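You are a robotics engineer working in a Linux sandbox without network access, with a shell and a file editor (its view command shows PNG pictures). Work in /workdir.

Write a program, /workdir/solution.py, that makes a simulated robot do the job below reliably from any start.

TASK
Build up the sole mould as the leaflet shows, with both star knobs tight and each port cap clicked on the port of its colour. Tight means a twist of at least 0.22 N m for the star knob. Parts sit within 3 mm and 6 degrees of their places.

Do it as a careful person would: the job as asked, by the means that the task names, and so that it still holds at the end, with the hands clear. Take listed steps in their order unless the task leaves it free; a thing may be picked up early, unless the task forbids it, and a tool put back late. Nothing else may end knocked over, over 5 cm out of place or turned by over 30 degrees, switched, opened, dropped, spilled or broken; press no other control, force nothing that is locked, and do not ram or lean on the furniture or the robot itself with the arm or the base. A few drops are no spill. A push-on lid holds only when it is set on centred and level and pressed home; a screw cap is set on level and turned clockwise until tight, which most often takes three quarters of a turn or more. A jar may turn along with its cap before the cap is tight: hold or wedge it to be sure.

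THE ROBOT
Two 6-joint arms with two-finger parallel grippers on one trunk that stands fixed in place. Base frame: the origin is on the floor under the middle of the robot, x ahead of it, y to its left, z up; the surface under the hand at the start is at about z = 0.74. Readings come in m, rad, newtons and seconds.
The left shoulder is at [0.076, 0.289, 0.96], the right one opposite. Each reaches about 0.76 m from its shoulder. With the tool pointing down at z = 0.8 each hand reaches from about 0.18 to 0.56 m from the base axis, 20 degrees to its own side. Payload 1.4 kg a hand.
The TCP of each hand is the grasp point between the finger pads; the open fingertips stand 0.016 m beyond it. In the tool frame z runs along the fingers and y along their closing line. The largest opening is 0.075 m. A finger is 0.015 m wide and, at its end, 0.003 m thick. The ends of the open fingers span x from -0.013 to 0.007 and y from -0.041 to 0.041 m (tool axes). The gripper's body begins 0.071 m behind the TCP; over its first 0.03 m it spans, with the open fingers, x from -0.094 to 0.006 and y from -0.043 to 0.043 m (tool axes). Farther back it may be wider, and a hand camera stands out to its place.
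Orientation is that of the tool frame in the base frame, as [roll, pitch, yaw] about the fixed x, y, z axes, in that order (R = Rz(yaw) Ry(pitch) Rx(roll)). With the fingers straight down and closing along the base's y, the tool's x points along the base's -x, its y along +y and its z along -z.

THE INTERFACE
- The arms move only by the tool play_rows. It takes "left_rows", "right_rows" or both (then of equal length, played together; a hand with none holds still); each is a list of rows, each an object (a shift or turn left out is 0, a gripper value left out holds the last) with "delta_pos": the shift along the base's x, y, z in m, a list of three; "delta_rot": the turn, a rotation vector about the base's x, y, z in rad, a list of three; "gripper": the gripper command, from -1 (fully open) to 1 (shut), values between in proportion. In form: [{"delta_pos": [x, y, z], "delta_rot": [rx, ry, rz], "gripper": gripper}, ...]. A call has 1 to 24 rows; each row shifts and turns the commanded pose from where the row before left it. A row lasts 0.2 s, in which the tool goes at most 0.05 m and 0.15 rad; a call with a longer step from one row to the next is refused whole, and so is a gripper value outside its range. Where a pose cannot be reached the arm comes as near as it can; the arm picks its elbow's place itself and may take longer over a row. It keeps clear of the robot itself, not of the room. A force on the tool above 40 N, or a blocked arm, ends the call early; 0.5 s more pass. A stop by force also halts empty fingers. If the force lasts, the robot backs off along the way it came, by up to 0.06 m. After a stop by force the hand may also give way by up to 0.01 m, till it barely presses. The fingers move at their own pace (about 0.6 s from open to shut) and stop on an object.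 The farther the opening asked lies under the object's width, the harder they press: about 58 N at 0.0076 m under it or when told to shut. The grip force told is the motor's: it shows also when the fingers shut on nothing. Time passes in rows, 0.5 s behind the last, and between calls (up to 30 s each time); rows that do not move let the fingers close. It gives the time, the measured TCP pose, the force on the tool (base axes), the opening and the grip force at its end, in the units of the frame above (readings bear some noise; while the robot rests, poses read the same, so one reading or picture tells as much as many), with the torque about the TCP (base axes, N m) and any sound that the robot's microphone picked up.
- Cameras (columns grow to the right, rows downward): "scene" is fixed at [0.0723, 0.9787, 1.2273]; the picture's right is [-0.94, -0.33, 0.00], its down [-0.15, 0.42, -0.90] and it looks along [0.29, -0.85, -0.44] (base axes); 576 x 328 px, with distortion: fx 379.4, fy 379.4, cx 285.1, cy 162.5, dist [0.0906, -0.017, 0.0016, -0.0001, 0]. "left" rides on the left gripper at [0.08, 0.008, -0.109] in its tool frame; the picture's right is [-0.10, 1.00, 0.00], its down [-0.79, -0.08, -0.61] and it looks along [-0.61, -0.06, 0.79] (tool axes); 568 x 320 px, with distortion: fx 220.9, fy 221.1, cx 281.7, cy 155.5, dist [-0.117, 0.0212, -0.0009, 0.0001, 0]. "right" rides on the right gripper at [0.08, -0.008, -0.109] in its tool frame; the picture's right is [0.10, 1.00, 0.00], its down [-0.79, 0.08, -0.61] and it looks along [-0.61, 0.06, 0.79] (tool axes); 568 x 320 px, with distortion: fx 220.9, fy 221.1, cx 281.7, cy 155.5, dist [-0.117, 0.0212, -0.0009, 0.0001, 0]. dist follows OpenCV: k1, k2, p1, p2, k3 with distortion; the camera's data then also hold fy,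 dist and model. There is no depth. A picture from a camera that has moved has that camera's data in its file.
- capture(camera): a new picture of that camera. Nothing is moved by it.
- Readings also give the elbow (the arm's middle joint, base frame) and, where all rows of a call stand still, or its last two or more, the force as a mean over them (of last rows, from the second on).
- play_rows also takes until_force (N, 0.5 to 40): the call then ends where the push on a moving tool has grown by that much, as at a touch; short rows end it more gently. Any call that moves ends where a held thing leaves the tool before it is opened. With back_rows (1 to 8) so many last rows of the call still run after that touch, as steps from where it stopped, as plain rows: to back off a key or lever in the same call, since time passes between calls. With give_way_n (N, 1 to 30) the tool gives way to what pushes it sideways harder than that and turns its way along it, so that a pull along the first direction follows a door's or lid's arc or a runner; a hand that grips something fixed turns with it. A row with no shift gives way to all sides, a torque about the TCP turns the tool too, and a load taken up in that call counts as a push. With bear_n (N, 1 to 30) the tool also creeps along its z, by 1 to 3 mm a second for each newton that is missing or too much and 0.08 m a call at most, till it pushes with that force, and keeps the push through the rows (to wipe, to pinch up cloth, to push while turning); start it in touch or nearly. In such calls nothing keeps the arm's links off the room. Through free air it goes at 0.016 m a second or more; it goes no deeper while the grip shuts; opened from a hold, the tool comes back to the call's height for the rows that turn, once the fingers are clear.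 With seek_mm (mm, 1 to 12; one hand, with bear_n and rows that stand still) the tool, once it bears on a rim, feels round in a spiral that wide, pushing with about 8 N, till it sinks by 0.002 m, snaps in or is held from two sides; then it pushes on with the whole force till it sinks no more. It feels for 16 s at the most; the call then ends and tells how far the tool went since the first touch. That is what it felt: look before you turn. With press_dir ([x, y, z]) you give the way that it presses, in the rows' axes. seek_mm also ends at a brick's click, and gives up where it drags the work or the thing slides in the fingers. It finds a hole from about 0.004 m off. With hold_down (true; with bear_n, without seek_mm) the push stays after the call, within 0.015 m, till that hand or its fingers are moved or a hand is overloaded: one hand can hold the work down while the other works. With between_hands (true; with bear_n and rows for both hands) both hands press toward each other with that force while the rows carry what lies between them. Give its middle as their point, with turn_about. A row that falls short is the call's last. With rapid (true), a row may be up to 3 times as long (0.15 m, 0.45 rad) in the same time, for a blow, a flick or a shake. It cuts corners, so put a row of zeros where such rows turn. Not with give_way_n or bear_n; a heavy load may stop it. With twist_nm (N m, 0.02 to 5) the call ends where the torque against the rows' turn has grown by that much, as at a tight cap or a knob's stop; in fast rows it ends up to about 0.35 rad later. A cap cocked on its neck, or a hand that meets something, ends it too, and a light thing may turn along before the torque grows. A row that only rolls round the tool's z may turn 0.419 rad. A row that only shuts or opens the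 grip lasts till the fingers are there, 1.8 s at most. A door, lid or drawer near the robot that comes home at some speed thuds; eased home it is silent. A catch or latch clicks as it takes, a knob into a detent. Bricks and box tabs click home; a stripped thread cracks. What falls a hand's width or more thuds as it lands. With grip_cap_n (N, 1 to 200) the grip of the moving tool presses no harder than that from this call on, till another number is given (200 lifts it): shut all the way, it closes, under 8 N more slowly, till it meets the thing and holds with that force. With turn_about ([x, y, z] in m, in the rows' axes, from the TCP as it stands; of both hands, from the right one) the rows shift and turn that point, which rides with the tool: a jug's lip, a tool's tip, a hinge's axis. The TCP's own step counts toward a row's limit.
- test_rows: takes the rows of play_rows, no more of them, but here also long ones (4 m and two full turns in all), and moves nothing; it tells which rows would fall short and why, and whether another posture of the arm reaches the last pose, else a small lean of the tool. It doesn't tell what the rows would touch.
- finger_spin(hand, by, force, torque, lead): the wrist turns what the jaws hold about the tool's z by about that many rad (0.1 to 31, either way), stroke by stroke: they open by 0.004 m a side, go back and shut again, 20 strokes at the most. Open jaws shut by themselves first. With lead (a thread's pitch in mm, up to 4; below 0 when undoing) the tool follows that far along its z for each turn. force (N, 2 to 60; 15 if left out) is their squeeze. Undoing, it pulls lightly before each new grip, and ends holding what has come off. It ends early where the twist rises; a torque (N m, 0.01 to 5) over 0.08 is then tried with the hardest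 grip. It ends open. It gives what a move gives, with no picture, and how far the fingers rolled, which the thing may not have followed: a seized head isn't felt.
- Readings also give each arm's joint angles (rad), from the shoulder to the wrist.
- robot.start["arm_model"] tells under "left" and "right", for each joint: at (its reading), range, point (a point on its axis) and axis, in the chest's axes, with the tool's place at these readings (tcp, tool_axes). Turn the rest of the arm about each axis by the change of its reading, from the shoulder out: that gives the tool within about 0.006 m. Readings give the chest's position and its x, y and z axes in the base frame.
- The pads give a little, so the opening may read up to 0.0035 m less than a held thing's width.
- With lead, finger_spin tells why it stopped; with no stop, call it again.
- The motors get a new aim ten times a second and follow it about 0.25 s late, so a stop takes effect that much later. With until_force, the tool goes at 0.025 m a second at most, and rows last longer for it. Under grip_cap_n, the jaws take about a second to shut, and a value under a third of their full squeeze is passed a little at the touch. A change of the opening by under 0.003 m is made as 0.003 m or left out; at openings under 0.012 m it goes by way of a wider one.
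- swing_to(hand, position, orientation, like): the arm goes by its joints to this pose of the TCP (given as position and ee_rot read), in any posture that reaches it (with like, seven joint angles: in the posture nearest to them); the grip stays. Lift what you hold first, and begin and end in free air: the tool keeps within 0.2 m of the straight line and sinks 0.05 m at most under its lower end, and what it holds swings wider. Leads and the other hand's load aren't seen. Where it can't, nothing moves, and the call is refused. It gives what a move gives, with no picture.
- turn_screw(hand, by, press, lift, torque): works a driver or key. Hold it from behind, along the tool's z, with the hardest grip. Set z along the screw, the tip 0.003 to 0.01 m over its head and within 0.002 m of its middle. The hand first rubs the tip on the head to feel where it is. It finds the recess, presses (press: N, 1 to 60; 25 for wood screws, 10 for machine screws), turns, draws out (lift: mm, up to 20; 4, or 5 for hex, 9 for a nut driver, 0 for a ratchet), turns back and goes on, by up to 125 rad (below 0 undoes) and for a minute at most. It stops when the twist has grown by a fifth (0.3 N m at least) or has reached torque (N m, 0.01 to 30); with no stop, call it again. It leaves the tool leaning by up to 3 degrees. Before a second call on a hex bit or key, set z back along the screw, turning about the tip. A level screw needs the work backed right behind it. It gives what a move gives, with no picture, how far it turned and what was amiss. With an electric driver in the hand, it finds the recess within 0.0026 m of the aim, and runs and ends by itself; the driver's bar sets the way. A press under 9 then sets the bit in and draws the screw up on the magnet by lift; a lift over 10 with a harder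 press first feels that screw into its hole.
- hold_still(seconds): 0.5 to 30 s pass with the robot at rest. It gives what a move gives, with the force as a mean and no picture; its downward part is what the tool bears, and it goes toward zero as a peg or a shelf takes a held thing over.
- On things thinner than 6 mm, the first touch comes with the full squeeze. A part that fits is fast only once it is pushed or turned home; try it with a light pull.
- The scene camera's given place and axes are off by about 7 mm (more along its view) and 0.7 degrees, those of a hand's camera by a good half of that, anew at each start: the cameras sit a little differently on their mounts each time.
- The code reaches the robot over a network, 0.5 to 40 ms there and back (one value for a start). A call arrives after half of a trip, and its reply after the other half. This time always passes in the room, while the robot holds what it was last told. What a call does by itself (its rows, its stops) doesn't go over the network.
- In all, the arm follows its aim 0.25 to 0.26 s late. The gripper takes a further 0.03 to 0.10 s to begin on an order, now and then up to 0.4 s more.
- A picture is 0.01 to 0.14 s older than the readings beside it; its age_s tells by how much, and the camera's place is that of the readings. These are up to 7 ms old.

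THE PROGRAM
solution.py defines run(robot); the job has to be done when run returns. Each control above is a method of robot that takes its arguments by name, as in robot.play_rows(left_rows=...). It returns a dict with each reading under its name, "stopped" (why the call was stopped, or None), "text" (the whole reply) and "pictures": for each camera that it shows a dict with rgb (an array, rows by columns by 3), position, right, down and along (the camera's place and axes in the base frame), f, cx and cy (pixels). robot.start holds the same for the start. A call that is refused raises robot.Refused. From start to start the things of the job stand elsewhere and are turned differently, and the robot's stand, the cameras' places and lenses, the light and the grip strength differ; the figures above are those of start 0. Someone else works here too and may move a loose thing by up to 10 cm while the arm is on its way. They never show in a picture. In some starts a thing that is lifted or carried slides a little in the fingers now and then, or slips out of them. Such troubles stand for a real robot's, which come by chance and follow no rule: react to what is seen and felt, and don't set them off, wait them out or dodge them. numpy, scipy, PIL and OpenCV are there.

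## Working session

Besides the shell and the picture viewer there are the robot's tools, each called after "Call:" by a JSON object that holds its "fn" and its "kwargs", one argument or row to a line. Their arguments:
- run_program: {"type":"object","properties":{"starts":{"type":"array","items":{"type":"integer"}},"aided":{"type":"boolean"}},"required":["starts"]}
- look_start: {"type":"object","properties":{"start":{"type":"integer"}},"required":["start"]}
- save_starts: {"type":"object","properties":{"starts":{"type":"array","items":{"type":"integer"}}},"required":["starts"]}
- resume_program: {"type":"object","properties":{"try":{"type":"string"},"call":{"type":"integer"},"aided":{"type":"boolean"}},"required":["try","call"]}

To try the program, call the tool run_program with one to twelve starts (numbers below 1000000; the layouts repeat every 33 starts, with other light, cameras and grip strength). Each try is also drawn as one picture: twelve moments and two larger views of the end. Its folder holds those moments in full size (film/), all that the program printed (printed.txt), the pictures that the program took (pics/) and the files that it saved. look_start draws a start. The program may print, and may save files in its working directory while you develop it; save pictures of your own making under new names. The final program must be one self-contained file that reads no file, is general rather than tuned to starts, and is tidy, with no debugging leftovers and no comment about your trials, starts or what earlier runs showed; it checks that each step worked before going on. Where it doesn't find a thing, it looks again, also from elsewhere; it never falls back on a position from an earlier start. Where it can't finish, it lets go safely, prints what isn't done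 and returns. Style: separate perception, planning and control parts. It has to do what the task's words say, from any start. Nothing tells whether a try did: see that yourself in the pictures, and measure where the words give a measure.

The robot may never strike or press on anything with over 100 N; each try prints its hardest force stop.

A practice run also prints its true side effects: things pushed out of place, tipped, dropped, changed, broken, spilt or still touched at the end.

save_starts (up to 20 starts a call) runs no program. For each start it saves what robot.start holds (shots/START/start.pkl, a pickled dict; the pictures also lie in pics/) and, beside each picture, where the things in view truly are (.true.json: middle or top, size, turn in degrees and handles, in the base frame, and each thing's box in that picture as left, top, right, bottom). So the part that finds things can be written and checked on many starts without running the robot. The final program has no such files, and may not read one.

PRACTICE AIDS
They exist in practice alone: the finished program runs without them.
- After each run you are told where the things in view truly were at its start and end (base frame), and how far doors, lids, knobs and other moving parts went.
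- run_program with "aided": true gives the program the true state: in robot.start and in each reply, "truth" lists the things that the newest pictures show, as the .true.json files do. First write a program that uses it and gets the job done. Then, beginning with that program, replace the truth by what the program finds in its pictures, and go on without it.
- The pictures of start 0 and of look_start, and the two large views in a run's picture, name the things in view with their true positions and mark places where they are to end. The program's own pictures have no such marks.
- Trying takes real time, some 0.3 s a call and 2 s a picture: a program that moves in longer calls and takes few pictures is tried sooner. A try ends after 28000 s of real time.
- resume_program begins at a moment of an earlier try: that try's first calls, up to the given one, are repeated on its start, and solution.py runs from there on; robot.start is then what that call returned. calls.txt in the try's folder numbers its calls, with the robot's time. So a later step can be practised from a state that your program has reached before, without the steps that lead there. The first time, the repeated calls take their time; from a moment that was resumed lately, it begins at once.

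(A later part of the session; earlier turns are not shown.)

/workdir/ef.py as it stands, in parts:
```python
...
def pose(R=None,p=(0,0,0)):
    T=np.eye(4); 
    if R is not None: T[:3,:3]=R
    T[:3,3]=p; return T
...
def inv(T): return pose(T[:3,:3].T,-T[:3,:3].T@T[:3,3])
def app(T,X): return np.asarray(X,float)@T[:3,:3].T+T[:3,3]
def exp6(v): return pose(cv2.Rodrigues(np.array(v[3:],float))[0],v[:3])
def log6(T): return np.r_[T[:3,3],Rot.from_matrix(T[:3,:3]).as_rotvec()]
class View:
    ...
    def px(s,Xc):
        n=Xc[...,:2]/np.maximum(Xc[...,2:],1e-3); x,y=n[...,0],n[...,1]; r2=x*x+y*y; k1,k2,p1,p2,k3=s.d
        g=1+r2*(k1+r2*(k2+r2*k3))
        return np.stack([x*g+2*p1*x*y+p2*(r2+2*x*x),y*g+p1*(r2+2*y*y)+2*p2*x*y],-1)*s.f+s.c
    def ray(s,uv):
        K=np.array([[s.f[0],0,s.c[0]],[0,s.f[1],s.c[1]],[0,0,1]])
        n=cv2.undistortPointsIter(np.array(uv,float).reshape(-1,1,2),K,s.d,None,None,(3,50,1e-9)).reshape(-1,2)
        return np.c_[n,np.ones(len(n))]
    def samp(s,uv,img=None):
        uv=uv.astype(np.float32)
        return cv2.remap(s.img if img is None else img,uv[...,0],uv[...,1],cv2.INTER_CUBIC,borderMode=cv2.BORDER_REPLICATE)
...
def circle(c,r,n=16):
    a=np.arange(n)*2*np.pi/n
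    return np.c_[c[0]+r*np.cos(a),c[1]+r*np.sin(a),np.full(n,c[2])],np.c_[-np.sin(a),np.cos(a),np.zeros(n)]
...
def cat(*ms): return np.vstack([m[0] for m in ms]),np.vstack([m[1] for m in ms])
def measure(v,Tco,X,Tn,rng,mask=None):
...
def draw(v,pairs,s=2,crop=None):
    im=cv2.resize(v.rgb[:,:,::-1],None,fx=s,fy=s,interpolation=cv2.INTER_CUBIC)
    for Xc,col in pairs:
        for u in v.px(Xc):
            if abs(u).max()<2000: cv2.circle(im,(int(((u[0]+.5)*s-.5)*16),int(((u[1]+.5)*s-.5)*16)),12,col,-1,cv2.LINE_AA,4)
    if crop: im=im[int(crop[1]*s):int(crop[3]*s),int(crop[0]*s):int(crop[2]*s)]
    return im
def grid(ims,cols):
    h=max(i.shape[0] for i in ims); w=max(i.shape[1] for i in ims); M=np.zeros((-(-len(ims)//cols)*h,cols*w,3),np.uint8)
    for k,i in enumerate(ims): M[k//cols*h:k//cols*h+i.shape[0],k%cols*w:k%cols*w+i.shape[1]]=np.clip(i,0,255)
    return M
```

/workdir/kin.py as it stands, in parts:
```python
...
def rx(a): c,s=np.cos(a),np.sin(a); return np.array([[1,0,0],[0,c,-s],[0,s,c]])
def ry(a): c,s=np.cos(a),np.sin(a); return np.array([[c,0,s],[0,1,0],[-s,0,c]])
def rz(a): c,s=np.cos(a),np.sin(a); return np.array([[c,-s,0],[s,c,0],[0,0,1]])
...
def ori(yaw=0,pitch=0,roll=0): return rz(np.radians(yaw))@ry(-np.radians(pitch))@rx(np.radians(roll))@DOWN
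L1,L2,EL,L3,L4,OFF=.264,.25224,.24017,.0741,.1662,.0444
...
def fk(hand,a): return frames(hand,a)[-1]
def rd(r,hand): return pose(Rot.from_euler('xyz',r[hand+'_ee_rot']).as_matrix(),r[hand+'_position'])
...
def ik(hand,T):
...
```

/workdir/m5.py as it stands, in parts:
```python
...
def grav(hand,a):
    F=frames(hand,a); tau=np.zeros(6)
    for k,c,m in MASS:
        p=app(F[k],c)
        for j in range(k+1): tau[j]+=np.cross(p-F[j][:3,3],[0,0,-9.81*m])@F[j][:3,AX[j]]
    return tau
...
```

```bash
cd /workdir; cat > m6.py <<'E'
from kin import *
from m5 import grav
from scipy.optimize import least_squares
np.set_printoptions(precision=1,suppress=True,linewidth=220)
def fk2(hand,a,x):
    T=pose(None,(.06,.3 if hand=='left' else -.3,.96))@exp6(x['m'])@pose(rz(a[0]))
    T=T@pose(ry(a[1]),(.02+x['l'][0],x['l'][1],0))
    T=T@pose(ry(a[2]),(0,0,L1+x['l'][2]))
    T=T@pose(ry(a[3]),np.array((-.06,0,.245))*(1+x['l'][3]/.252))
    T=T@pose(rx(a[4]),(0,0,L3+x['l'][4]))
    T=T@pose(rz(a[5]),(x['l'][5],x['l'][6],0))
    return T@pose(None,(OFF,0,L4))
G=dict(q=[.05]*6,cam=[.004]*3+[.006]*3,base=[.0004,.0004,.006],c=[.01]*6,b=[.01]*6,m=[.01]*3+[.02]*3,l=[.005]*7,s=[.02]*6,sn=[.01]*12)
def run(name,hand,groups,verbose=False):
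    E=[d for d in pickle.load(open(f'cal_{name}.pkl','rb')) if d['n']>170 and d['hand']==hand]
    for d in E: d['a']=ik(hand,d['Tt']) if ik(hand,d['Tt']) is not None else d['a']; d['tau']=grav(hand,d['a']); d['Tm']=inv(d['Tt'])@d['Tc']; d['fix']=inv(fk(hand,d['a']))@d['Tt']
    Tm=E[0]['Tm']; sig=np.concatenate([G[g] for g in groups])
    def un(v):
        x={g:np.zeros(len(G[g])) for g in G}; k=0
        for g in groups: x[g]=(v*sig)[k:k+len(G[g])]; k+=len(G[g])
        return x
    def res(v):
        x=un(v); R=[]
        for d in E:
            dq=x['q']+x['c']*d['tau']+x['b']*np.tanh(d['tau']/.05)+x['s']*d['a']+x['sn'][:6]*np.sin(d['a'])+x['sn'][6:]*np.cos(d['a'])
            Tt=fk2(hand,d['a']+dq,x)@d['fix']
            Tb=d['Tb']@exp6([*x['base'][:2],0,0,0,x['base'][2]])
            Te=Tb@inv(d['Tcb'])@inv(d['Tm']@exp6(x['cam']))
            R.append(np.r_[Te[:3,3]-Tt[:3,3],cv2.Rodrigues(Te[:3,:3]@Tt[:3,:3].T)[0].ravel()]/([.0005]*3+[.002]*3))
        return np.r_[np.ravel(R),v]
    s=least_squares(res,np.zeros(len(sig)),loss='soft_l1',max_nfev=25); x=un(s.x); r=res(s.x)[:6*len(E)].reshape(-1,6)*([.5]*3+[.115]*3)
    print(name,hand,groups[3:],'cost %.0f'%s.cost,np.round(1.48*np.median(abs(r),0),2).tolist(),' '.join(f'{g}{x[g]*1e3}' for g in groups if g not in('base',)))
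    if verbose: print(np.c_[r,np.degrees([d['a'] for d in E]),[d['r'][hand+'_wrist_force'] for d in E]])
for n in ('008_start5','008_start15','008_start18'):
    for gs in (['l'],['m'],['s'],['sn'],['c','l'],['c','m'],['c','s']): run(n,'left',['q','cam','base']+gs)
E
python3 m6.py
```

```text
008_start5 left ['l'] cost 221 [0.42, 0.61, 1.08, 0.45, 0.2, 0.16] q[20.9  3.3 16.9 55.1 18.1 25.7] cam[-3.8  3.  -3.4 -3.1  2.9  3.6] l[ 2.8 -2.8 -2.  -0.3 -1.7 -0.5 -0.2]
008_start5 left ['m'] cost 122 [0.39, 0.52, 0.57, 0.13, 0.2, 0.12] q[15.  31.1 -0.7 72.8 29.1 22.7] cam[-3.7  5.  -5.4 -1.8  3.6  4.7] m[ 14.2  -0.5  -7.6   1.1 -30.8   2.4]
008_start5 left ['s'] cost 219 [0.71, 0.66, 1.07, 0.39, 0.19, 0.14] q[13.  14.9 17.8 59.5 19.4 21.8] cam[-3.6  3.4 -4.  -1.8  4.2  4.7] s[-1.4 -9.8 -5.7 -4.4  8.9  0.1]
008_start5 left ['sn'] cost 211 [0.61, 0.78, 1.03, 0.43, 0.15, 0.14] q[ 9.6 15.8 14.9 26.3 27.2 19.1] cam[-3.6  3.7 -4.3 -2.   4.2  4.5] sn[ -2.4 -12.1  -5.8  21.2   8.9  -2.7   3.1   0.3   4.9  21.1  -8.5   4.8]
008_start5 left ['c', 'l'] cost 203 [0.37, 0.53, 1.09, 0.38, 0.13, 0.15] q[ 20.7  -8.5 -21.   62.6  18.9  26.3] cam[-3.9  4.1 -4.5 -2.9  3.9  5. ] c[ -0.    0.5   6.6   6.6 -12.   -0. ] l[ 0.3 -2.5 -1.5  0.5  3.5 -2.5 -0.4]
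008_start5 left ['c', 'm'] cost 100 [0.4, 0.52, 0.42, 0.1, 0.11, 0.12] q[ 15.7  24.8 -10.8  79.1  31.1  23.6] cam[-3.7  3.  -3.3 -5.1  3.9  5.2] c[ 0.   0.7  1.  12.5 21.1  0. ] m[ 14.7  -0.7  -7.2   1.9 -34.7   2.4]
008_start5 left ['c', 's'] cost 209 [0.44, 0.66, 1.24, 0.43, 0.18, 0.14] q[13.1 16.5 -1.1 29.4 19.5 21. ] cam[-3.5  3.5 -3.9 -2.4  4.6  5.2] c[ 0.  -0.3  0.5 24.6 -0.9 -0. ] s[-2.5 -2.   2.3 21.3  5.9  0. ]
008_start15 left ['l'] cost 104 [0.62, 0.46, 0.52, 0.14, 0.18, 0.1] q[ -4.8   4.2  13.4  25.6 -51.2 -36.6] cam[-1.4 -3.   4.7 -1.6  8.4  4.7] l[ 6.  -0.8 -0.9  0.2 -3.1  0.6 -0.4]
008_start15 left ['m'] cost 74 [0.64, 0.67, 0.51, 0.13, 0.17, 0.11] q[ -8.2   7.    3.3  38.1 -47.6 -36.9] cam[-1.4 -0.3  1.9 -1.2  8.7  4.5] m[10.4 -3.3 -5.2  0.3 -6.6 -1.3]
008_start15 left ['s'] cost 110 [0.65, 0.43, 0.53, 0.12, 0.18, 0.12] q[ -4.9  12.5   9.1  37.2 -50.8 -36.7] cam[-1.5 -1.8  3.4 -2.3  9.2  4.8] s[ 1.9 -5.8 -3.6 -6.5 -0.1  0.8]
008_start15 left ['sn'] cost 108 [0.67, 0.35, 0.51, 0.11, 0.15, 0.11] q[ -5.3   5.5   6.3  19.4 -44.8 -37.5] cam[-1.5 -1.9  3.5 -2.4  9.   4.8] sn[ 1.8 -2.7 -3.1  6.5 -0.4  0.5  0.8  6.3  2.9 12.2 -6.3  1.6]
008_start15 left ['c', 'l'] cost 90 [0.59, 0.48, 0.55, 0.1, 0.1, 0.1] q[ -3.5 -13.1 -14.6  33.5 -50.6 -34.4] cam[-1.6 -3.7  5.2 -3.4  9.4  5. ] c[-0.   0.9  5.5  5.9  3.2  0. ] l[ 5.  -0.8 -0.7  1.  -0.3 -1.3 -0.6]
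008_start15 left ['c', 'm'] cost 59 [0.54, 0.62, 0.34, 0.07, 0.09, 0.09] q[ -7.7   3.6 -18.7  43.4 -45.4 -35.8] cam[-1.3 -1.7  3.5 -3.7  9.   4.8] c[-0.   0.4  3.5  7.1 13.3 -0. ] m[10.4 -3.7 -5.   0.4 -9.9 -1. ]
008_start15 left ['c', 's'] cost 103 [0.56, 0.57, 0.59, 0.09, 0.13, 0.11] q[ -4.4  10.6 -19.   21.5 -50.5 -35.8] cam[-1.4 -2.2  3.9 -2.7  9.4  5. ] c[-0.  -0.1  3.2 12.2  0.8  0. ] s[ 1.7 -0.4  1.9  8.8 -1.1  0.8]
008_start18 left ['l'] cost 81 [0.58, 0.64, 0.3, 0.16, 0.21, 0.15] q[  6.2   2.8  18.2  -2.6 -13.1   1.1] cam[ 1.4  4.6 -2.9 -3.   1.7  0.6] l[ 3.9 -3.1  1.3  0.2 -2.1  0.6 -0.2]
008_start18 left ['m'] cost 69 [0.49, 0.4, 0.27, 0.14, 0.26, 0.15] q[ 2.8 14.2  6.9  9.4 -8.4 -1.8] cam[ 1.5  7.6 -5.7 -2.9  2.9  1.4] m[  2.8  -3.5  -4.1  -2.5 -12.7   0.5]
008_start18 left ['s'] cost 89 [0.9, 0.4, 0.4, 0.17, 0.24, 0.15] q[ -7.9   2.2  10.    9.  -12.7  -3.2] cam[ 1.5  5.8 -3.9 -3.4  2.5  1.1] s[-1.8  3.1  0.3 -4.4 -4.2 -0. ]
008_start18 left ['sn'] cost 86 [0.82, 0.46, 0.38, 0.16, 0.22, 0.13] q[ -7.6   7.1  12.3 -10.1  -9.8  -5.8] cam[ 1.5  5.9 -4.1 -3.   2.6  1.2] sn[-2.1  1.  -2.7  9.6 -1.7 -2.  -0.1 -3.4 -0.4 12.3 -2.9  4.2]
008_start18 left ['c', 'l'] cost 67 [0.58, 0.59, 0.26, 0.16, 0.13, 0.14] q[  3.5 -23.6   0.2   7.8 -12.3   0.7] cam[ 1.3  4.2 -2.5 -4.8  3.5  1.6] c[ 0.   1.6  4.2  7.4  2.9 -0. ] l[ 3.6 -1.8  0.9  1.6  0.6 -1.4 -0.3]
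008_start18 left ['c', 'm'] cost 51 [0.61, 0.64, 0.22, 0.12, 0.13, 0.13] q[ 2.9 -5.1  3.7 23.9 -8.2 -1.8] cam[ 1.6  6.7 -4.6 -4.9  3.3  1.6] c[-0.   1.5 -0.3  9.1 16.7  0. ] m[  4.1  -4.5  -7.2  -3.6 -15.    0.4]
008_start18 left ['c', 's'] cost 80 [0.65, 0.59, 0.33, 0.18, 0.24, 0.15] q[ -7.6   2.2 -20.8  -3.2 -12.4  -1.9] cam[ 1.5  5.3 -3.3 -4.   3.2  1.4] c[ 0.  -0.3  4.3 11.8  0.   0. ] s[-1.3  8.5  3.5  9.5 -4.3 -0. ]
```

```bash
cd /workdir; python3 -c "import torch" 2>&1 | tail -1; pip list 2>/dev/null | head -40; cat > solution.py <<'E'
import sys; sys.path.insert(0,'/workdir')
from kin import *
def run(robot):
    log=[]
    def go(hand,R,p):
        try: return robot.swing_to(hand=hand,position=list(p),orientation=Rot.from_matrix(R).as_euler('xyz').tolist())
        except robot.Refused as e: print('refused',hand,p)
    def shot(hand,tag):
        x=robot.play_rows(**{hand+'_rows':[{}]})
        c=robot.capture(camera=hand)['pictures'][hand]
        log.append(dict(hand=hand,tag=tag,r={k:v for k,v in x.items() if k not in('text','pictures')},pic=c))
    go('left',ori(0,-10),(.33,.38,.9)); go('right',ori(0,0),(.35,-.42,.86))
    for g in (-1,-.5,0,.4,.7,1):
        x=robot.play_rows(right_rows=[{'gripper':g}],left_rows=[{'gripper':g}]); print(g,x['right_grip_width'],x['right_grip_force'],x['clock'])
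        shot('right','finger'); shot('left','finger')
    robot.play_rows(right_rows=[{'gripper':-1}],left_rows=[{'gripper':-1}])
    for yaw in (0,-45,-90,45,80):
        go('right',ori(75,45),(.36,-.12,.90))
        go('left',ori(yaw,0),(.40,.06,.86))
        shot('right','side')
    robot.play_rows(left_rows=[{'gripper':1}])
    go('left',ori(0,0),(.40,.06,.86)); shot('right','side')
    go('left',ori(-90,0),(.40,.06,.86)); shot('right','side')
    pickle.dump(dict(log=log,start=robot.start),open('log.pkl','wb'))
E
```

```text
ModuleNotFoundError: No module named 'torch'
```

Call:
{"fn": "run_program", "kwargs": {
  "starts": [15]
}}

```text
start 15: the program ran to its end; ended at 37 s after 60 calls; force stops 0; side effects: none; picture: runs/009_start15/film.png
truly, at the start (base frame, m): mould base middle [0.421, 0.07, 0.775], turned -164.0 degrees; outer side ring middle [0.344, 0.416, 0.76], turned -103.0 degrees; inner side ring middle [0.43, 0.428, 0.76], turned -104.0 degrees; core plate middle [0.528, 0.372, 0.774], turned -103.0 degrees; heel insert middle [0.338, -0.124, 0.754], turned 108.0 degrees; waist insert middle [0.362, -0.2, 0.754], turned -90.0 degrees; toe insert middle [0.361, -0.294, 0.754], turned -28.0 degrees; vent plug middle [0.408, -0.083, 0.755], turned 164.0 degrees; guide pin middle [0.565, -0.1, 0.777], turned -90.0 degrees; guide pin middle [0.565, -0.142, 0.777], turned -90.0 degrees; guide pin middle [0.565, -0.184, 0.777], turned -90.0 degrees; guide pin middle [0.565, -0.226, 0.777], turned -90.0 degrees; sprue bush middle [0.622, -0.251, 0.752], turned 89.0 degrees; clamp collar middle [0.434, -0.131, 0.752], turned 128.0 degrees; clamp collar middle [0.435, -0.204, 0.752], turned -90.0 degrees; star knob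 middle [0.498, -0.11, 0.76], turned -90.0 degrees
truly, at the end (base frame, m): mould base middle [0.421, 0.07, 0.775], turned -164.0 degrees; outer side ring middle [0.344, 0.416, 0.76], turned -103.0 degrees; inner side ring middle [0.43, 0.428, 0.76], turned -104.0 degrees; core plate middle [0.528, 0.372, 0.774], turned -103.0 degrees; heel insert middle [0.338, -0.124, 0.754], turned 108.0 degrees; waist insert middle [0.362, -0.2, 0.754], turned -90.0 degrees; toe insert middle [0.361, -0.294, 0.754], turned -28.0 degrees; vent plug middle [0.408, -0.083, 0.755], turned 164.0 degrees; guide pin middle [0.565, -0.1, 0.777], turned -90.0 degrees; guide pin middle [0.565, -0.142, 0.777], turned -90.0 degrees; guide pin middle [0.565, -0.184, 0.777], turned -90.0 degrees; guide pin middle [0.565, -0.226, 0.777], turned -90.0 degrees; sprue bush middle [0.622, -0.251, 0.752], turned 89.0 degrees; clamp collar middle [0.434, -0.131, 0.752], turned 128.0 degrees; clamp collar middle [0.435, -0.204, 0.752], turned -90.0 degrees; star knob middle [0.498, -0.11, 0.76], turned -90.0 degrees
-1 0.075 0.1 3.1
-0.5 0.0559 0.0 5.5
0 0.038 0.1 8.0
0.4 0.023 0.1 10.4
0.7 0.011 0.0 12.8
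1 0.0 45.7 15.3
```

```bash
cd /workdir; python3 - <<'E'
from kin import *
L=pickle.load(open('runs/009_start15/log.pkl','rb'))['log']
g=lambda l:((l['pic']['rgb'][:,:,::-1]/255)**.65*255).astype(np.uint8)
cv2.imwrite('v/a.png',grid([cv2.resize(g(l)[100:300,130:440],None,fx=2,fy=2,interpolation=cv2.INTER_CUBIC) for l in L[:12:2]],3))
cv2.imwrite('v/b.png',grid([cv2.resize(g(l)[:240,100:480],None,fx=1.6,fy=1.6,interpolation=cv2.INTER_CUBIC)[::-1,::-1] for l in L[12:]],3))
E
```

```text
(no output)
```

View /workdir/v/a.png

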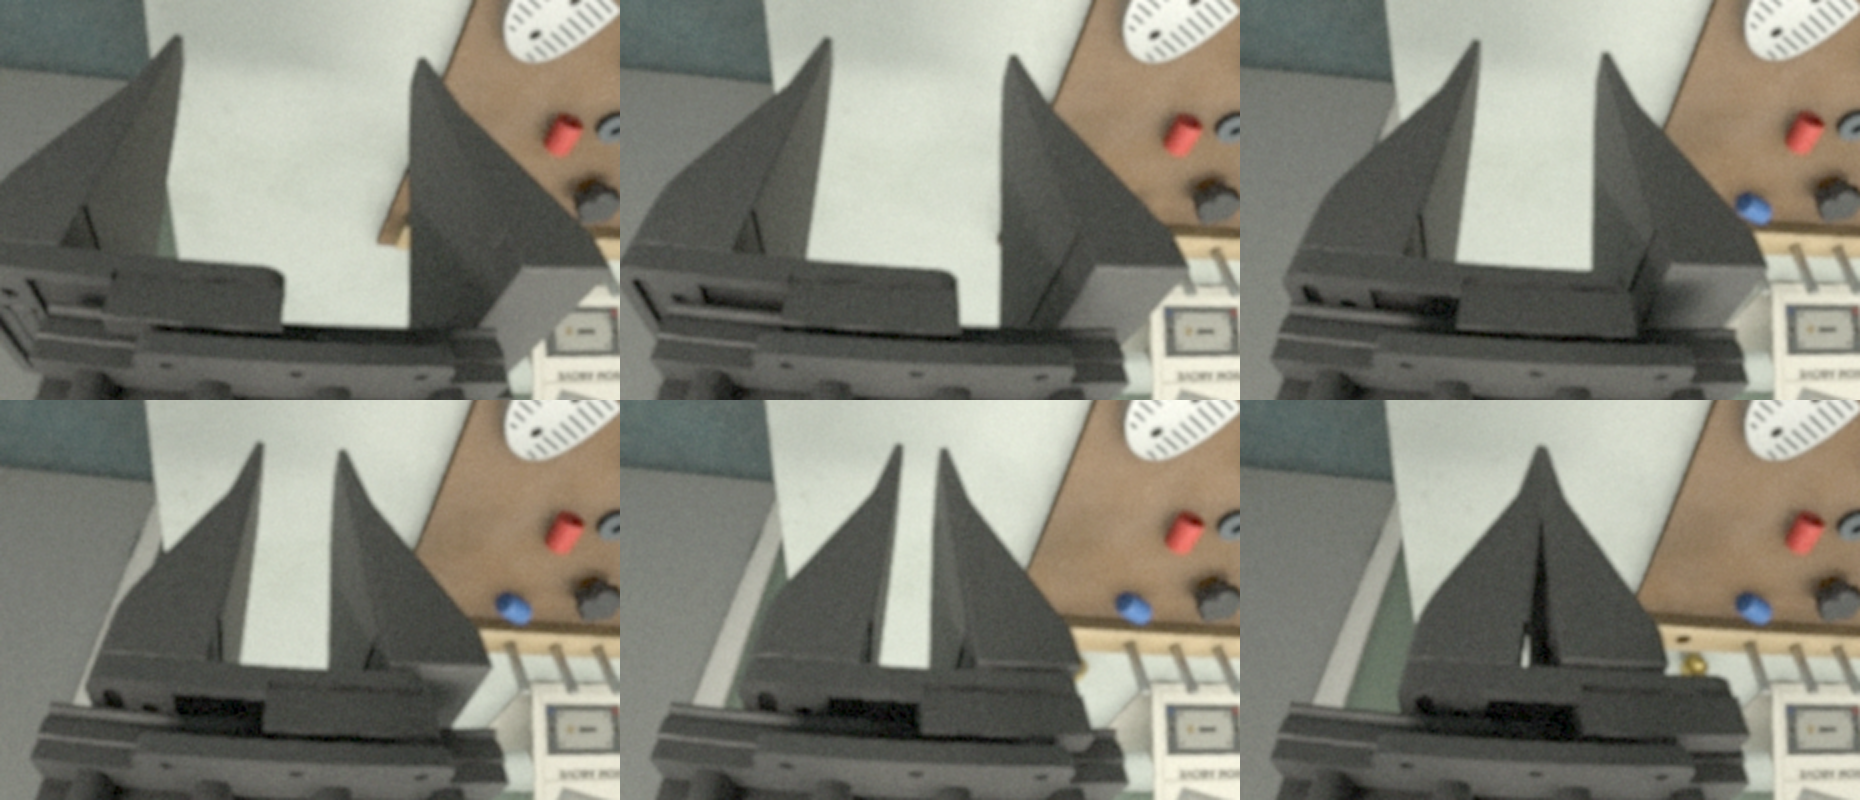

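View /workdir/v/b.png

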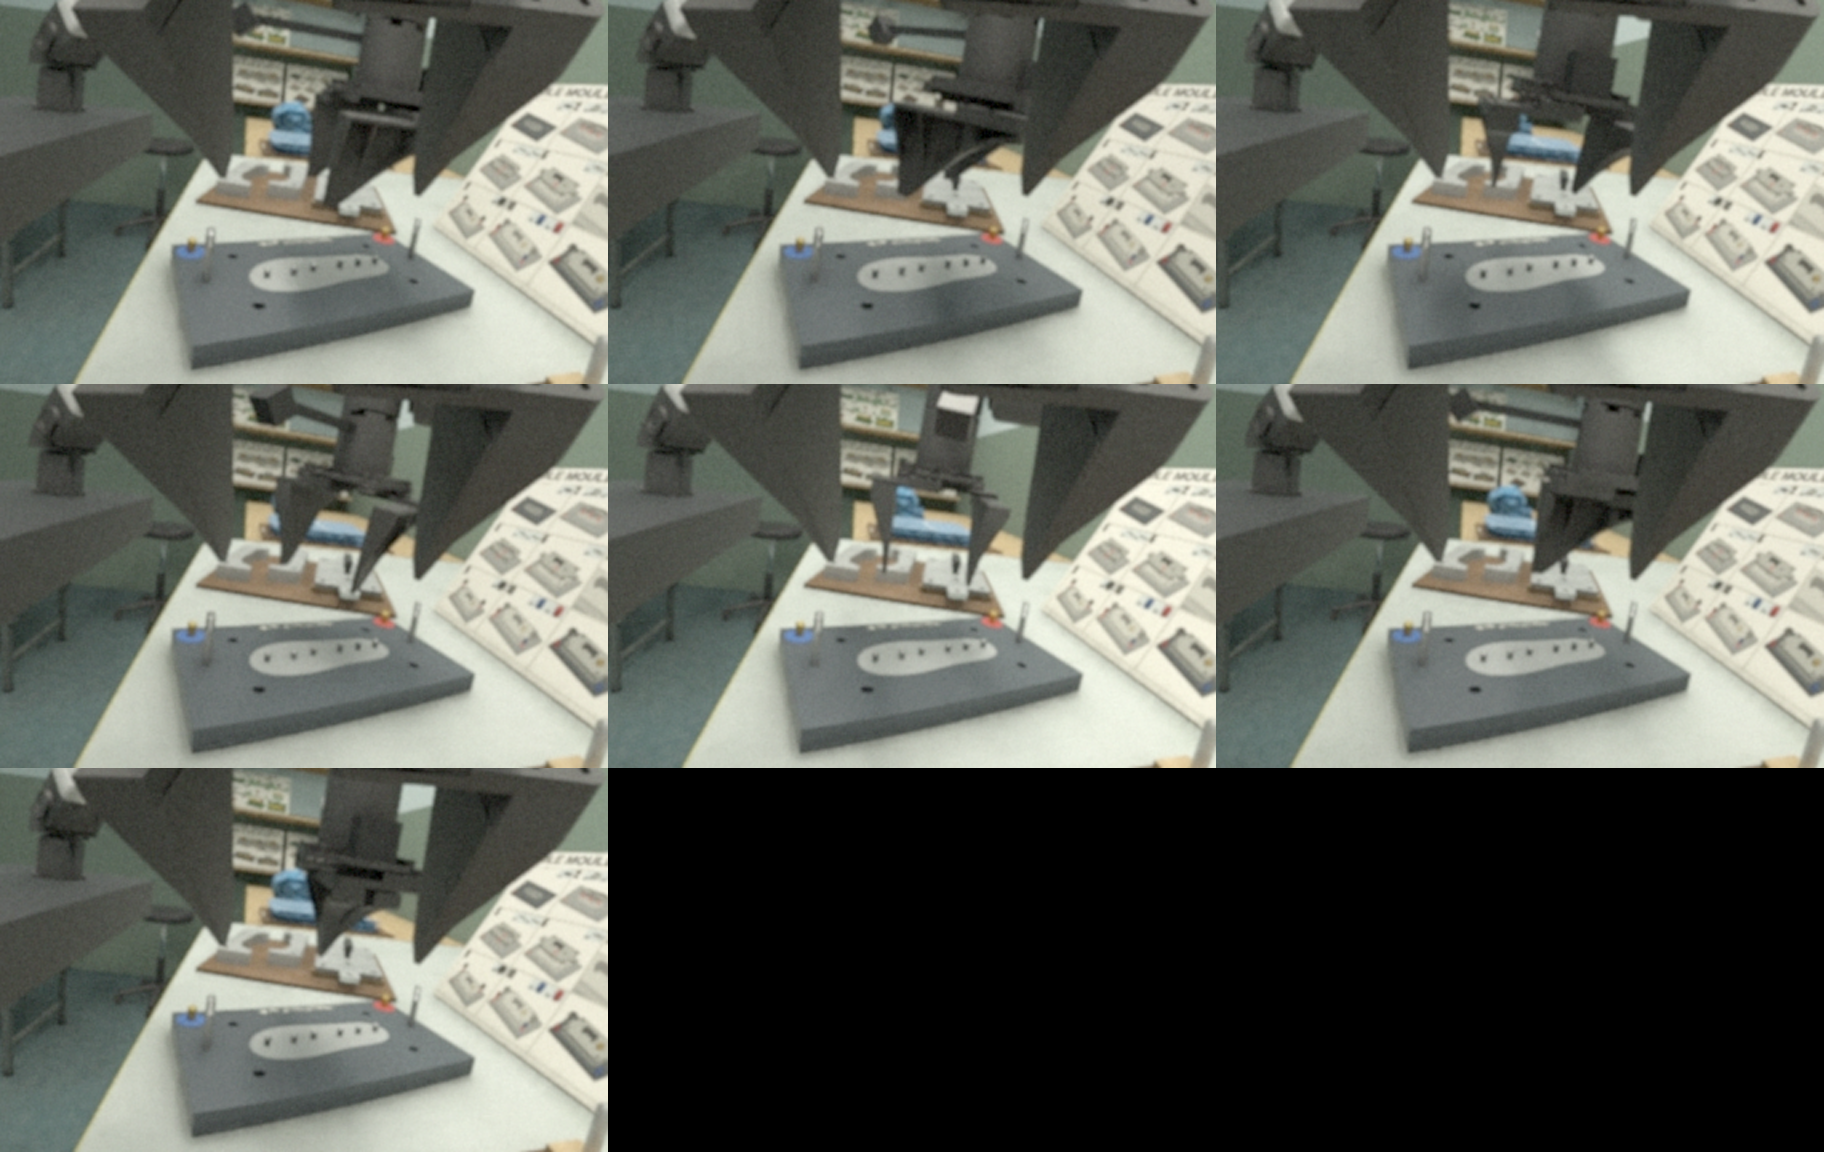

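```bash
cd /workdir; cat > m7.py <<'E'
from kin import *
from scipy.optimize import least_squares
np.set_printoptions(precision=1,suppress=True,linewidth=200)
L=pickle.load(open('runs/009_start15/log.pkl','rb'))['log'][:12]
cam={'left':[-1.3,-1.7,3.5,-3.7,9,4.8],'right':[1.4,4.1,3.7,-3.5,0,0]}
Z=np.array([16,14.5,11,7,2,-5,-15,-30,-45,-58,-69])*1e-3
V=[]
for l in L:
    v=View(l['pic']); v.img=((v.rgb/255)**2.2*1500).astype(np.float32); h=l['hand']
    v.h=h; v.w=l['r'][h+'_grip_width']; v.Tm=inv(rd(l['r'],h))@v.T; V.append(v)
for h in cam:
    Tm=[v.Tm for v in V if v.h==h]; print(h,np.mean([log6(t) for t in Tm],0)*1e3, np.std([log6(t) for t in Tm],0)*1e3)
    T=exp6(np.mean([log6(t) for t in Tm],0))
    for v in V:
        if v.h==h: v.Tm=T
# tips: triangulate the topmost point of each finger
for h in cam:
  for sgn in(-1,1):
    A=np.zeros((3,3));b=np.zeros(3); obs=[]
    for v in V:
        if v.h!=h or v.w<.005: continue
        Tc=v.Tm@exp6(np.array(cam[h])*1e-3); u=v.px(app(inv(Tc),[[0,sgn*(v.w/2+.001),.016]]))[0]
        g=np.stack(np.meshgrid(u[0]+np.arange(-6,6,.1),u[1]+np.arange(-9,6,.1)),-1); p=v.samp(g).mean(2)
        th=(np.median(p[:10])+p.min())/2; m=p<th
        n,lab=cv2.connectedComponents(m.astype(np.uint8)); m=lab==np.bincount(lab[-1][lab[-1]>0]).argmax()
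        r=np.where(m.any(1))[0][0]; c=np.where(m[r+8])[0].mean(); uv=np.array([u[0]-6+c*.1,u[1]-9+r*.1]); obs.append(uv)
        d=Tc[:3,:3]@v.ray([uv])[0]; d/=np.linalg.norm(d); o=Tc[:3,3]-[0,sgn*v.w/2,0]; M=np.eye(3)-np.outer(d,d); A+=M; b+=M@o
    print(h,sgn,np.linalg.solve(A,b)*1e3,np.array(obs).round(1).tolist())
ims=[]
for v in (V[0],V[1]):
    im=cv2.resize((((v.rgb[105:185,200:370,::-1]/255)**.6)*255).astype(np.uint8),None,fx=10,fy=10,interpolation=cv2.INTER_CUBIC)
    Tc=v.Tm@exp6(np.array(cam[v.h])*1e-3)
    for sgn in(-1,1):
        for x in (-.02,-.013,-.005,0,.007):
            for z in (.016,.008,0,-.01,-.02):
                u=(v.px(app(inv(Tc),[[x,sgn*v.w/2,z]]))[0]-[200,105]+.5)*10
                cv2.circle(im,tuple(u.astype(int)),2,{.016:(0,0,255),.008:(0,255,0),0:(255,0,0)}.get(z,(0,255,255)),-1)
    ims.append(im)
cv2.imwrite('v/a.png',grid(ims,1))
E
python3 m7.py
```

```text
left [  81.1    8.5 -109.  -496.4 -547.7 1600.3] [0.2 0.1 0.1 0.5 0.6 0.7]
right [  79.9   -8.2 -109.9 -533.5 -483.2 1414.9] [0.1 0.1 0.2 0.5 0.5 0.5]
left -1 [ 6.9 -0.7 14.9] [[221.3, 136.2], [235.4, 134.7], [249.2, 133.6], [260.7, 132.5], [270.0, 131.7]]
left 1 [ 7.2  2.5 14.4] [[342.9, 125.6], [327.9, 126.5], [313.7, 128.0], [301.7, 129.1], [292.4, 129.7]]
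right -1 [ 6.3 -2.1 13. ] [[218.0, 116.5], [232.9, 117.8], [247.4, 119.0], [259.2, 120.1], [268.9, 121.0]]
right 1 [ 6.3  1.2 12.4] [[340.8, 128.0], [326.3, 126.5], [312.4, 125.2], [300.9, 124.0], [291.5, 123.1]]
```

View /workdir/v/a.png

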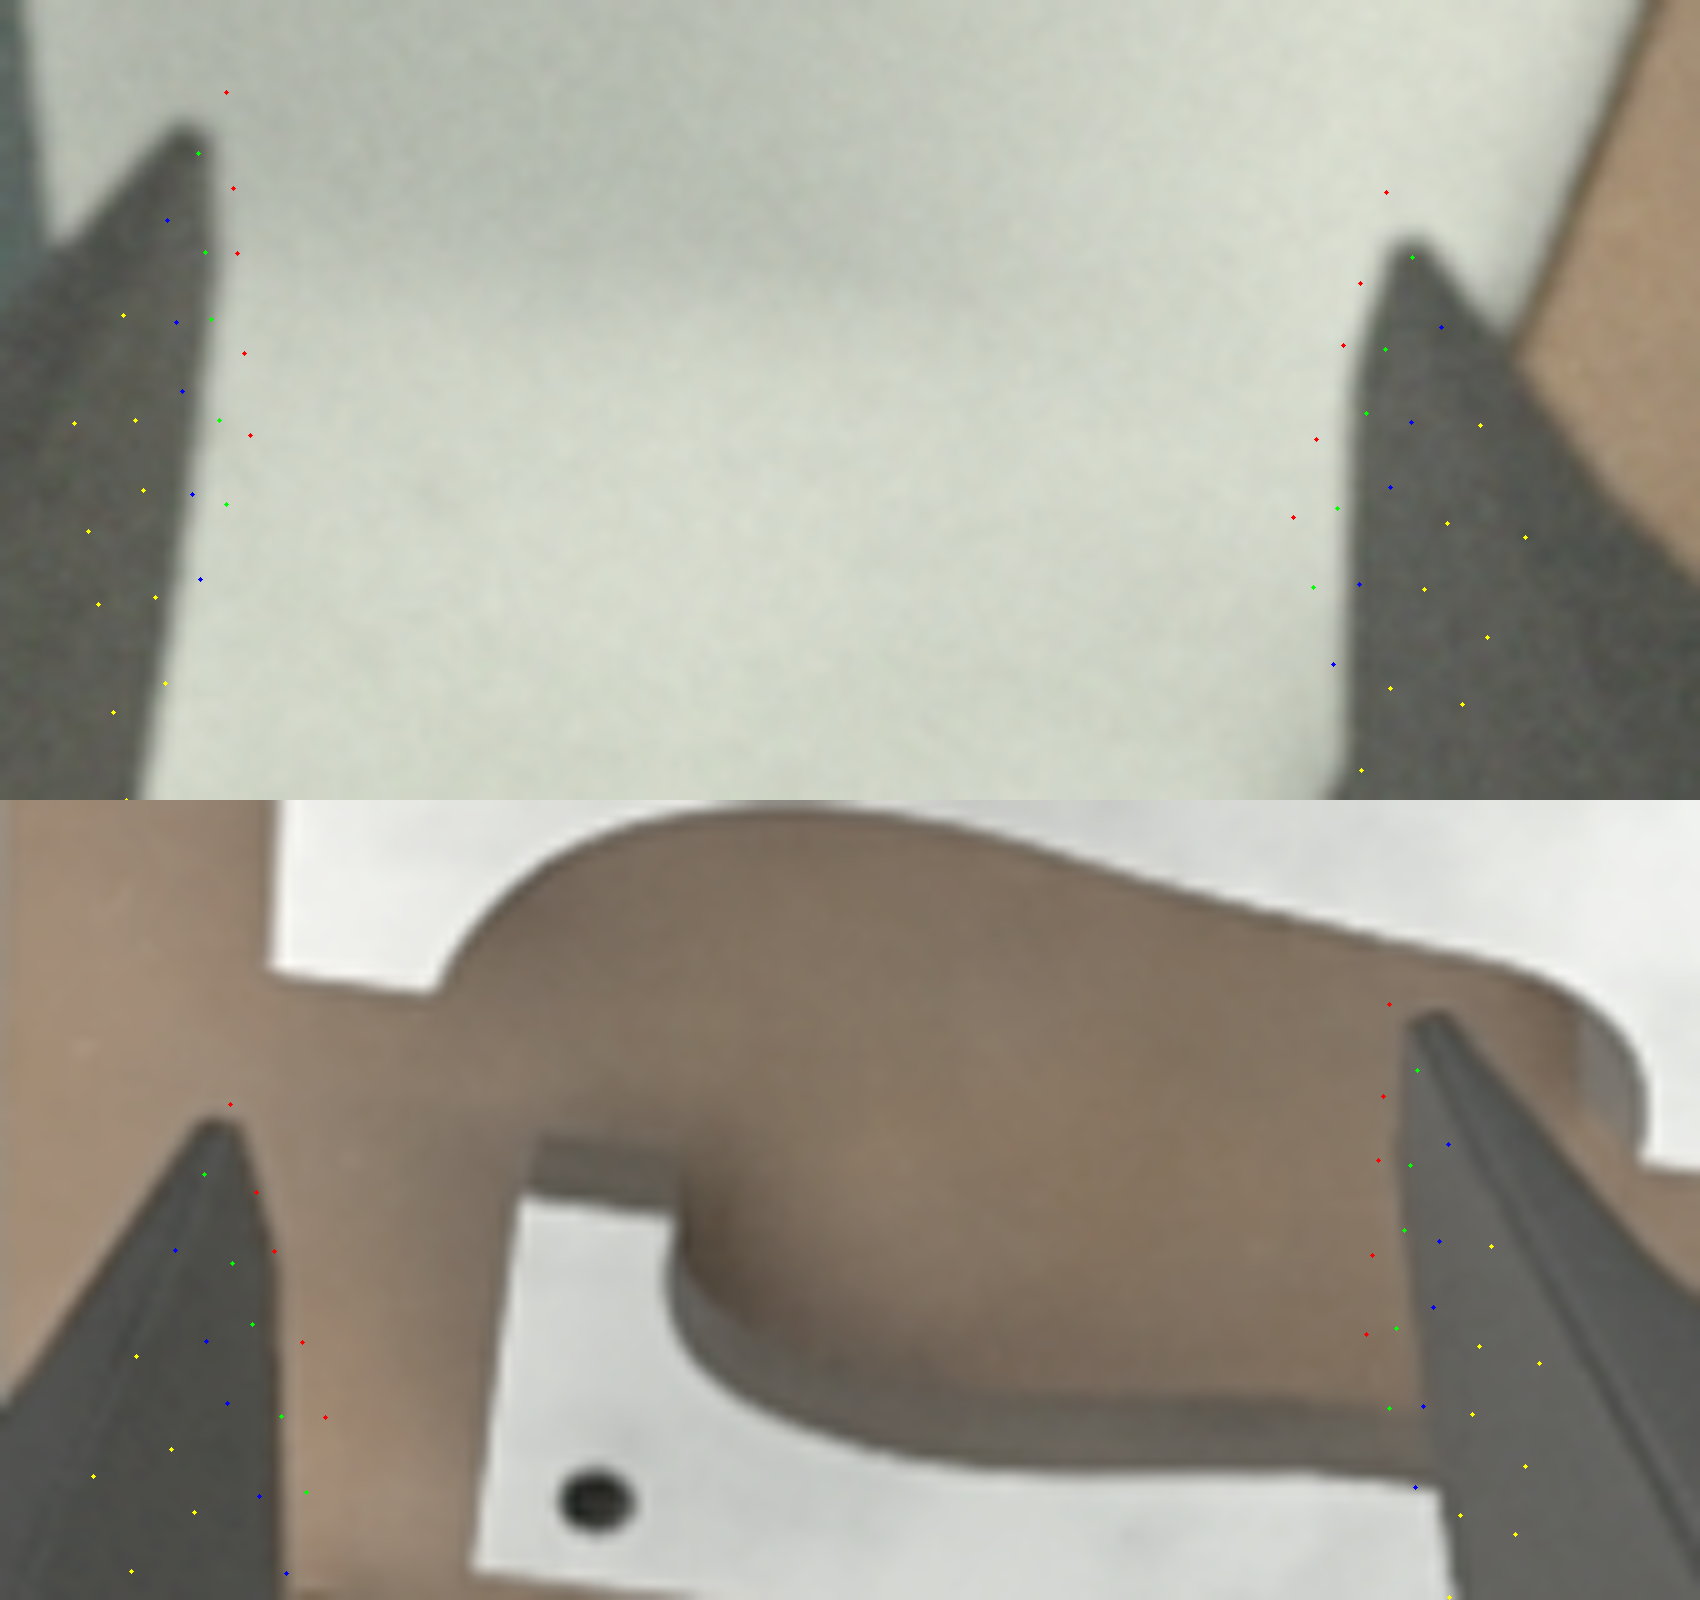

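```bash
cd /workdir; cat > m8.py <<'E'
from kin import *
from scipy.optimize import least_squares
np.set_printoptions(precision=1,suppress=True,linewidth=200)
L=pickle.load(open('runs/009_start15/log.pkl','rb'))['log'][:10]
cam={'left':np.array([-1.3,-1.7,3.5,-3.7,9,4.8]),'right':np.array([1.4,4.1,3.7,-3.5,0,0])}
V=[]
for l in L:
    v=View(l['pic']); v.img=((v.rgb/255)**2.2*2500).astype(np.float32); h=l['hand']
    v.h=h; v.w=l['r'][h+'_grip_width']; v.Tm=inv(rd(l['r'],h))@v.T; V.append(v)
for h in cam:
    T=exp6(np.mean([log6(v.Tm) for v in V if v.h==h],0))
    for v in V:
        if v.h==h: v.Tm=T
# x,t,z in mm
outer=np.array([(7,2.7,14),(7,3.2,6),(7,4,-2),(7,5.5,-10),(7,9,-20),(7,13,-32),(7,18,-45),(7,22,-58),(7,22,-69)],float)
inner=np.array([(7,.3,14.5),(2,0,15.5),(-4,0,15),(-11,0,8),(-19,0,0),(-30,0,-11),(-45,0,-24),(-60,0,-36)],float)
def curve(P,n=3):
    t=(np.arange(n)+.5)/n; X=(P[:-1,None]+t[None,:,None]*(P[1:]-P[:-1])[:,None]).reshape(-1,3); T=np.repeat(P[1:]-P[:-1],n,0); return X,T/np.linalg.norm(T,axis=1)[:,None]
def model(o,i,w,camy):
    Ms=[];use=[]
    for s in(-1,1):
        f=lambda P:np.c_[P[:,0],s*(w*500+P[:,1]),P[:,2]]*1e-3
        tip=np.array([i[0]+[0,.6,0],o[0]-[0,.6,0]]); tip[:,2]=i[0,2]+.3
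        for P,vis in((o,1),(i,s*(s*w/2-camy)>.008)):
            m=curve(f(P)); Ms.append(m); use.append(np.full(len(m[0]),vis))
        m=curve(f(tip),1); Ms.append(m); use.append([1])
    return cat(*Ms),np.concatenate(use)
x0=np.r_[outer[:,:2].ravel(),inner[:,[0,2]].ravel(),inner[0,1],0,cam['left'],cam['right']]; x=x0.copy()
sig=np.r_[np.tile([3,5],9),np.tile([2,2],8),.5,.5,[.3]*3+[1.5]*3,[3]*3+[3]*3]
def un(x):
    o=outer.copy(); o[:,:2]=x[:18].reshape(-1,2); i=inner.copy(); i[:,[0,2]]=x[18:34].reshape(-1,2); i[:,1]=x[35]; i[0,1]=x[34]
    return o,i,{'left':x[36:42],'right':x[42:48]}
for rng in (8,6,4,3,2,2,2):
    o,i,c=un(x); obs=[]
    for v in V:
        T=inv(v.Tm@exp6(c[v.h]*1e-3)); M,use=model(o,i,v.w,inv(T)[1,3]); q,n,ok,d=measure(v,T,*M,rng); obs.append((q,n,ok*use))
    def res(x):
        o,i,c=un(x); R=[]
        for v,(q,n,ok) in zip(V,obs):
            T=inv(v.Tm@exp6(c[v.h]*1e-3)); M,_=model(o,i,v.w,0); R.append(((v.px(app(T,M[0]))-q)*n).sum(1)*ok/(.15*rng))
        return np.r_[np.concatenate(R),(x-x0)/sig]
    s=least_squares(res,x,loss='cauchy',max_nfev=8); x=s.x; r=res(x)[:-48]*.15*rng; print(rng,np.median(abs(r[r!=0])).round(3))
o,i,c=un(x); print(o.round(1).tolist(),i.round(1).tolist(),c)
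ims=[]
for v in (V[0],V[1],V[6],V[7]):
    T=inv(v.Tm@exp6(c[v.h]*1e-3)); M,use=model(o,i,v.w,inv(T)[1,3]); ims.append(draw(v,[(app(T,M[0][use>0]),(0,255,0))],3,(125,105,450,255)))
cv2.imwrite('v/a.png',grid(ims,2))
E
python3 m8.py
```

```text
8 0.36
6 0.175
4 0.143
3 0.134
2 0.114
2 0.111
2 0.111
[[6.9, 3.1, 14.0], [6.8, 4.6, 6.0], [7.2, 5.8, -2.0], [6.5, 7.6, -10.0], [7.4, 10.7, -20.0], [7.3, 15.9, -32.0], [7.0, 21.7, -45.0], [9.5, 23.9, -58.0], [5.4, 24.4, -69.0]] [[6.8, 0.1, 15.1], [2.7, 0.1, 15.8], [-4.4, 0.1, 15.7], [-11.4, 0.1, 8.2], [-18.4, 0.1, -0.1], [-24.1, 0.1, -11.4], [-45.4, 0.1, -43.0], [-59.9, 0.1, -52.4]] {'left': array([-2.5, -1.8,  3.7, -3.4, 12.3,  4.1]), 'right': array([ 1.4,  2.1,  4.8, -3.6,  3.2, -5.7])}
```

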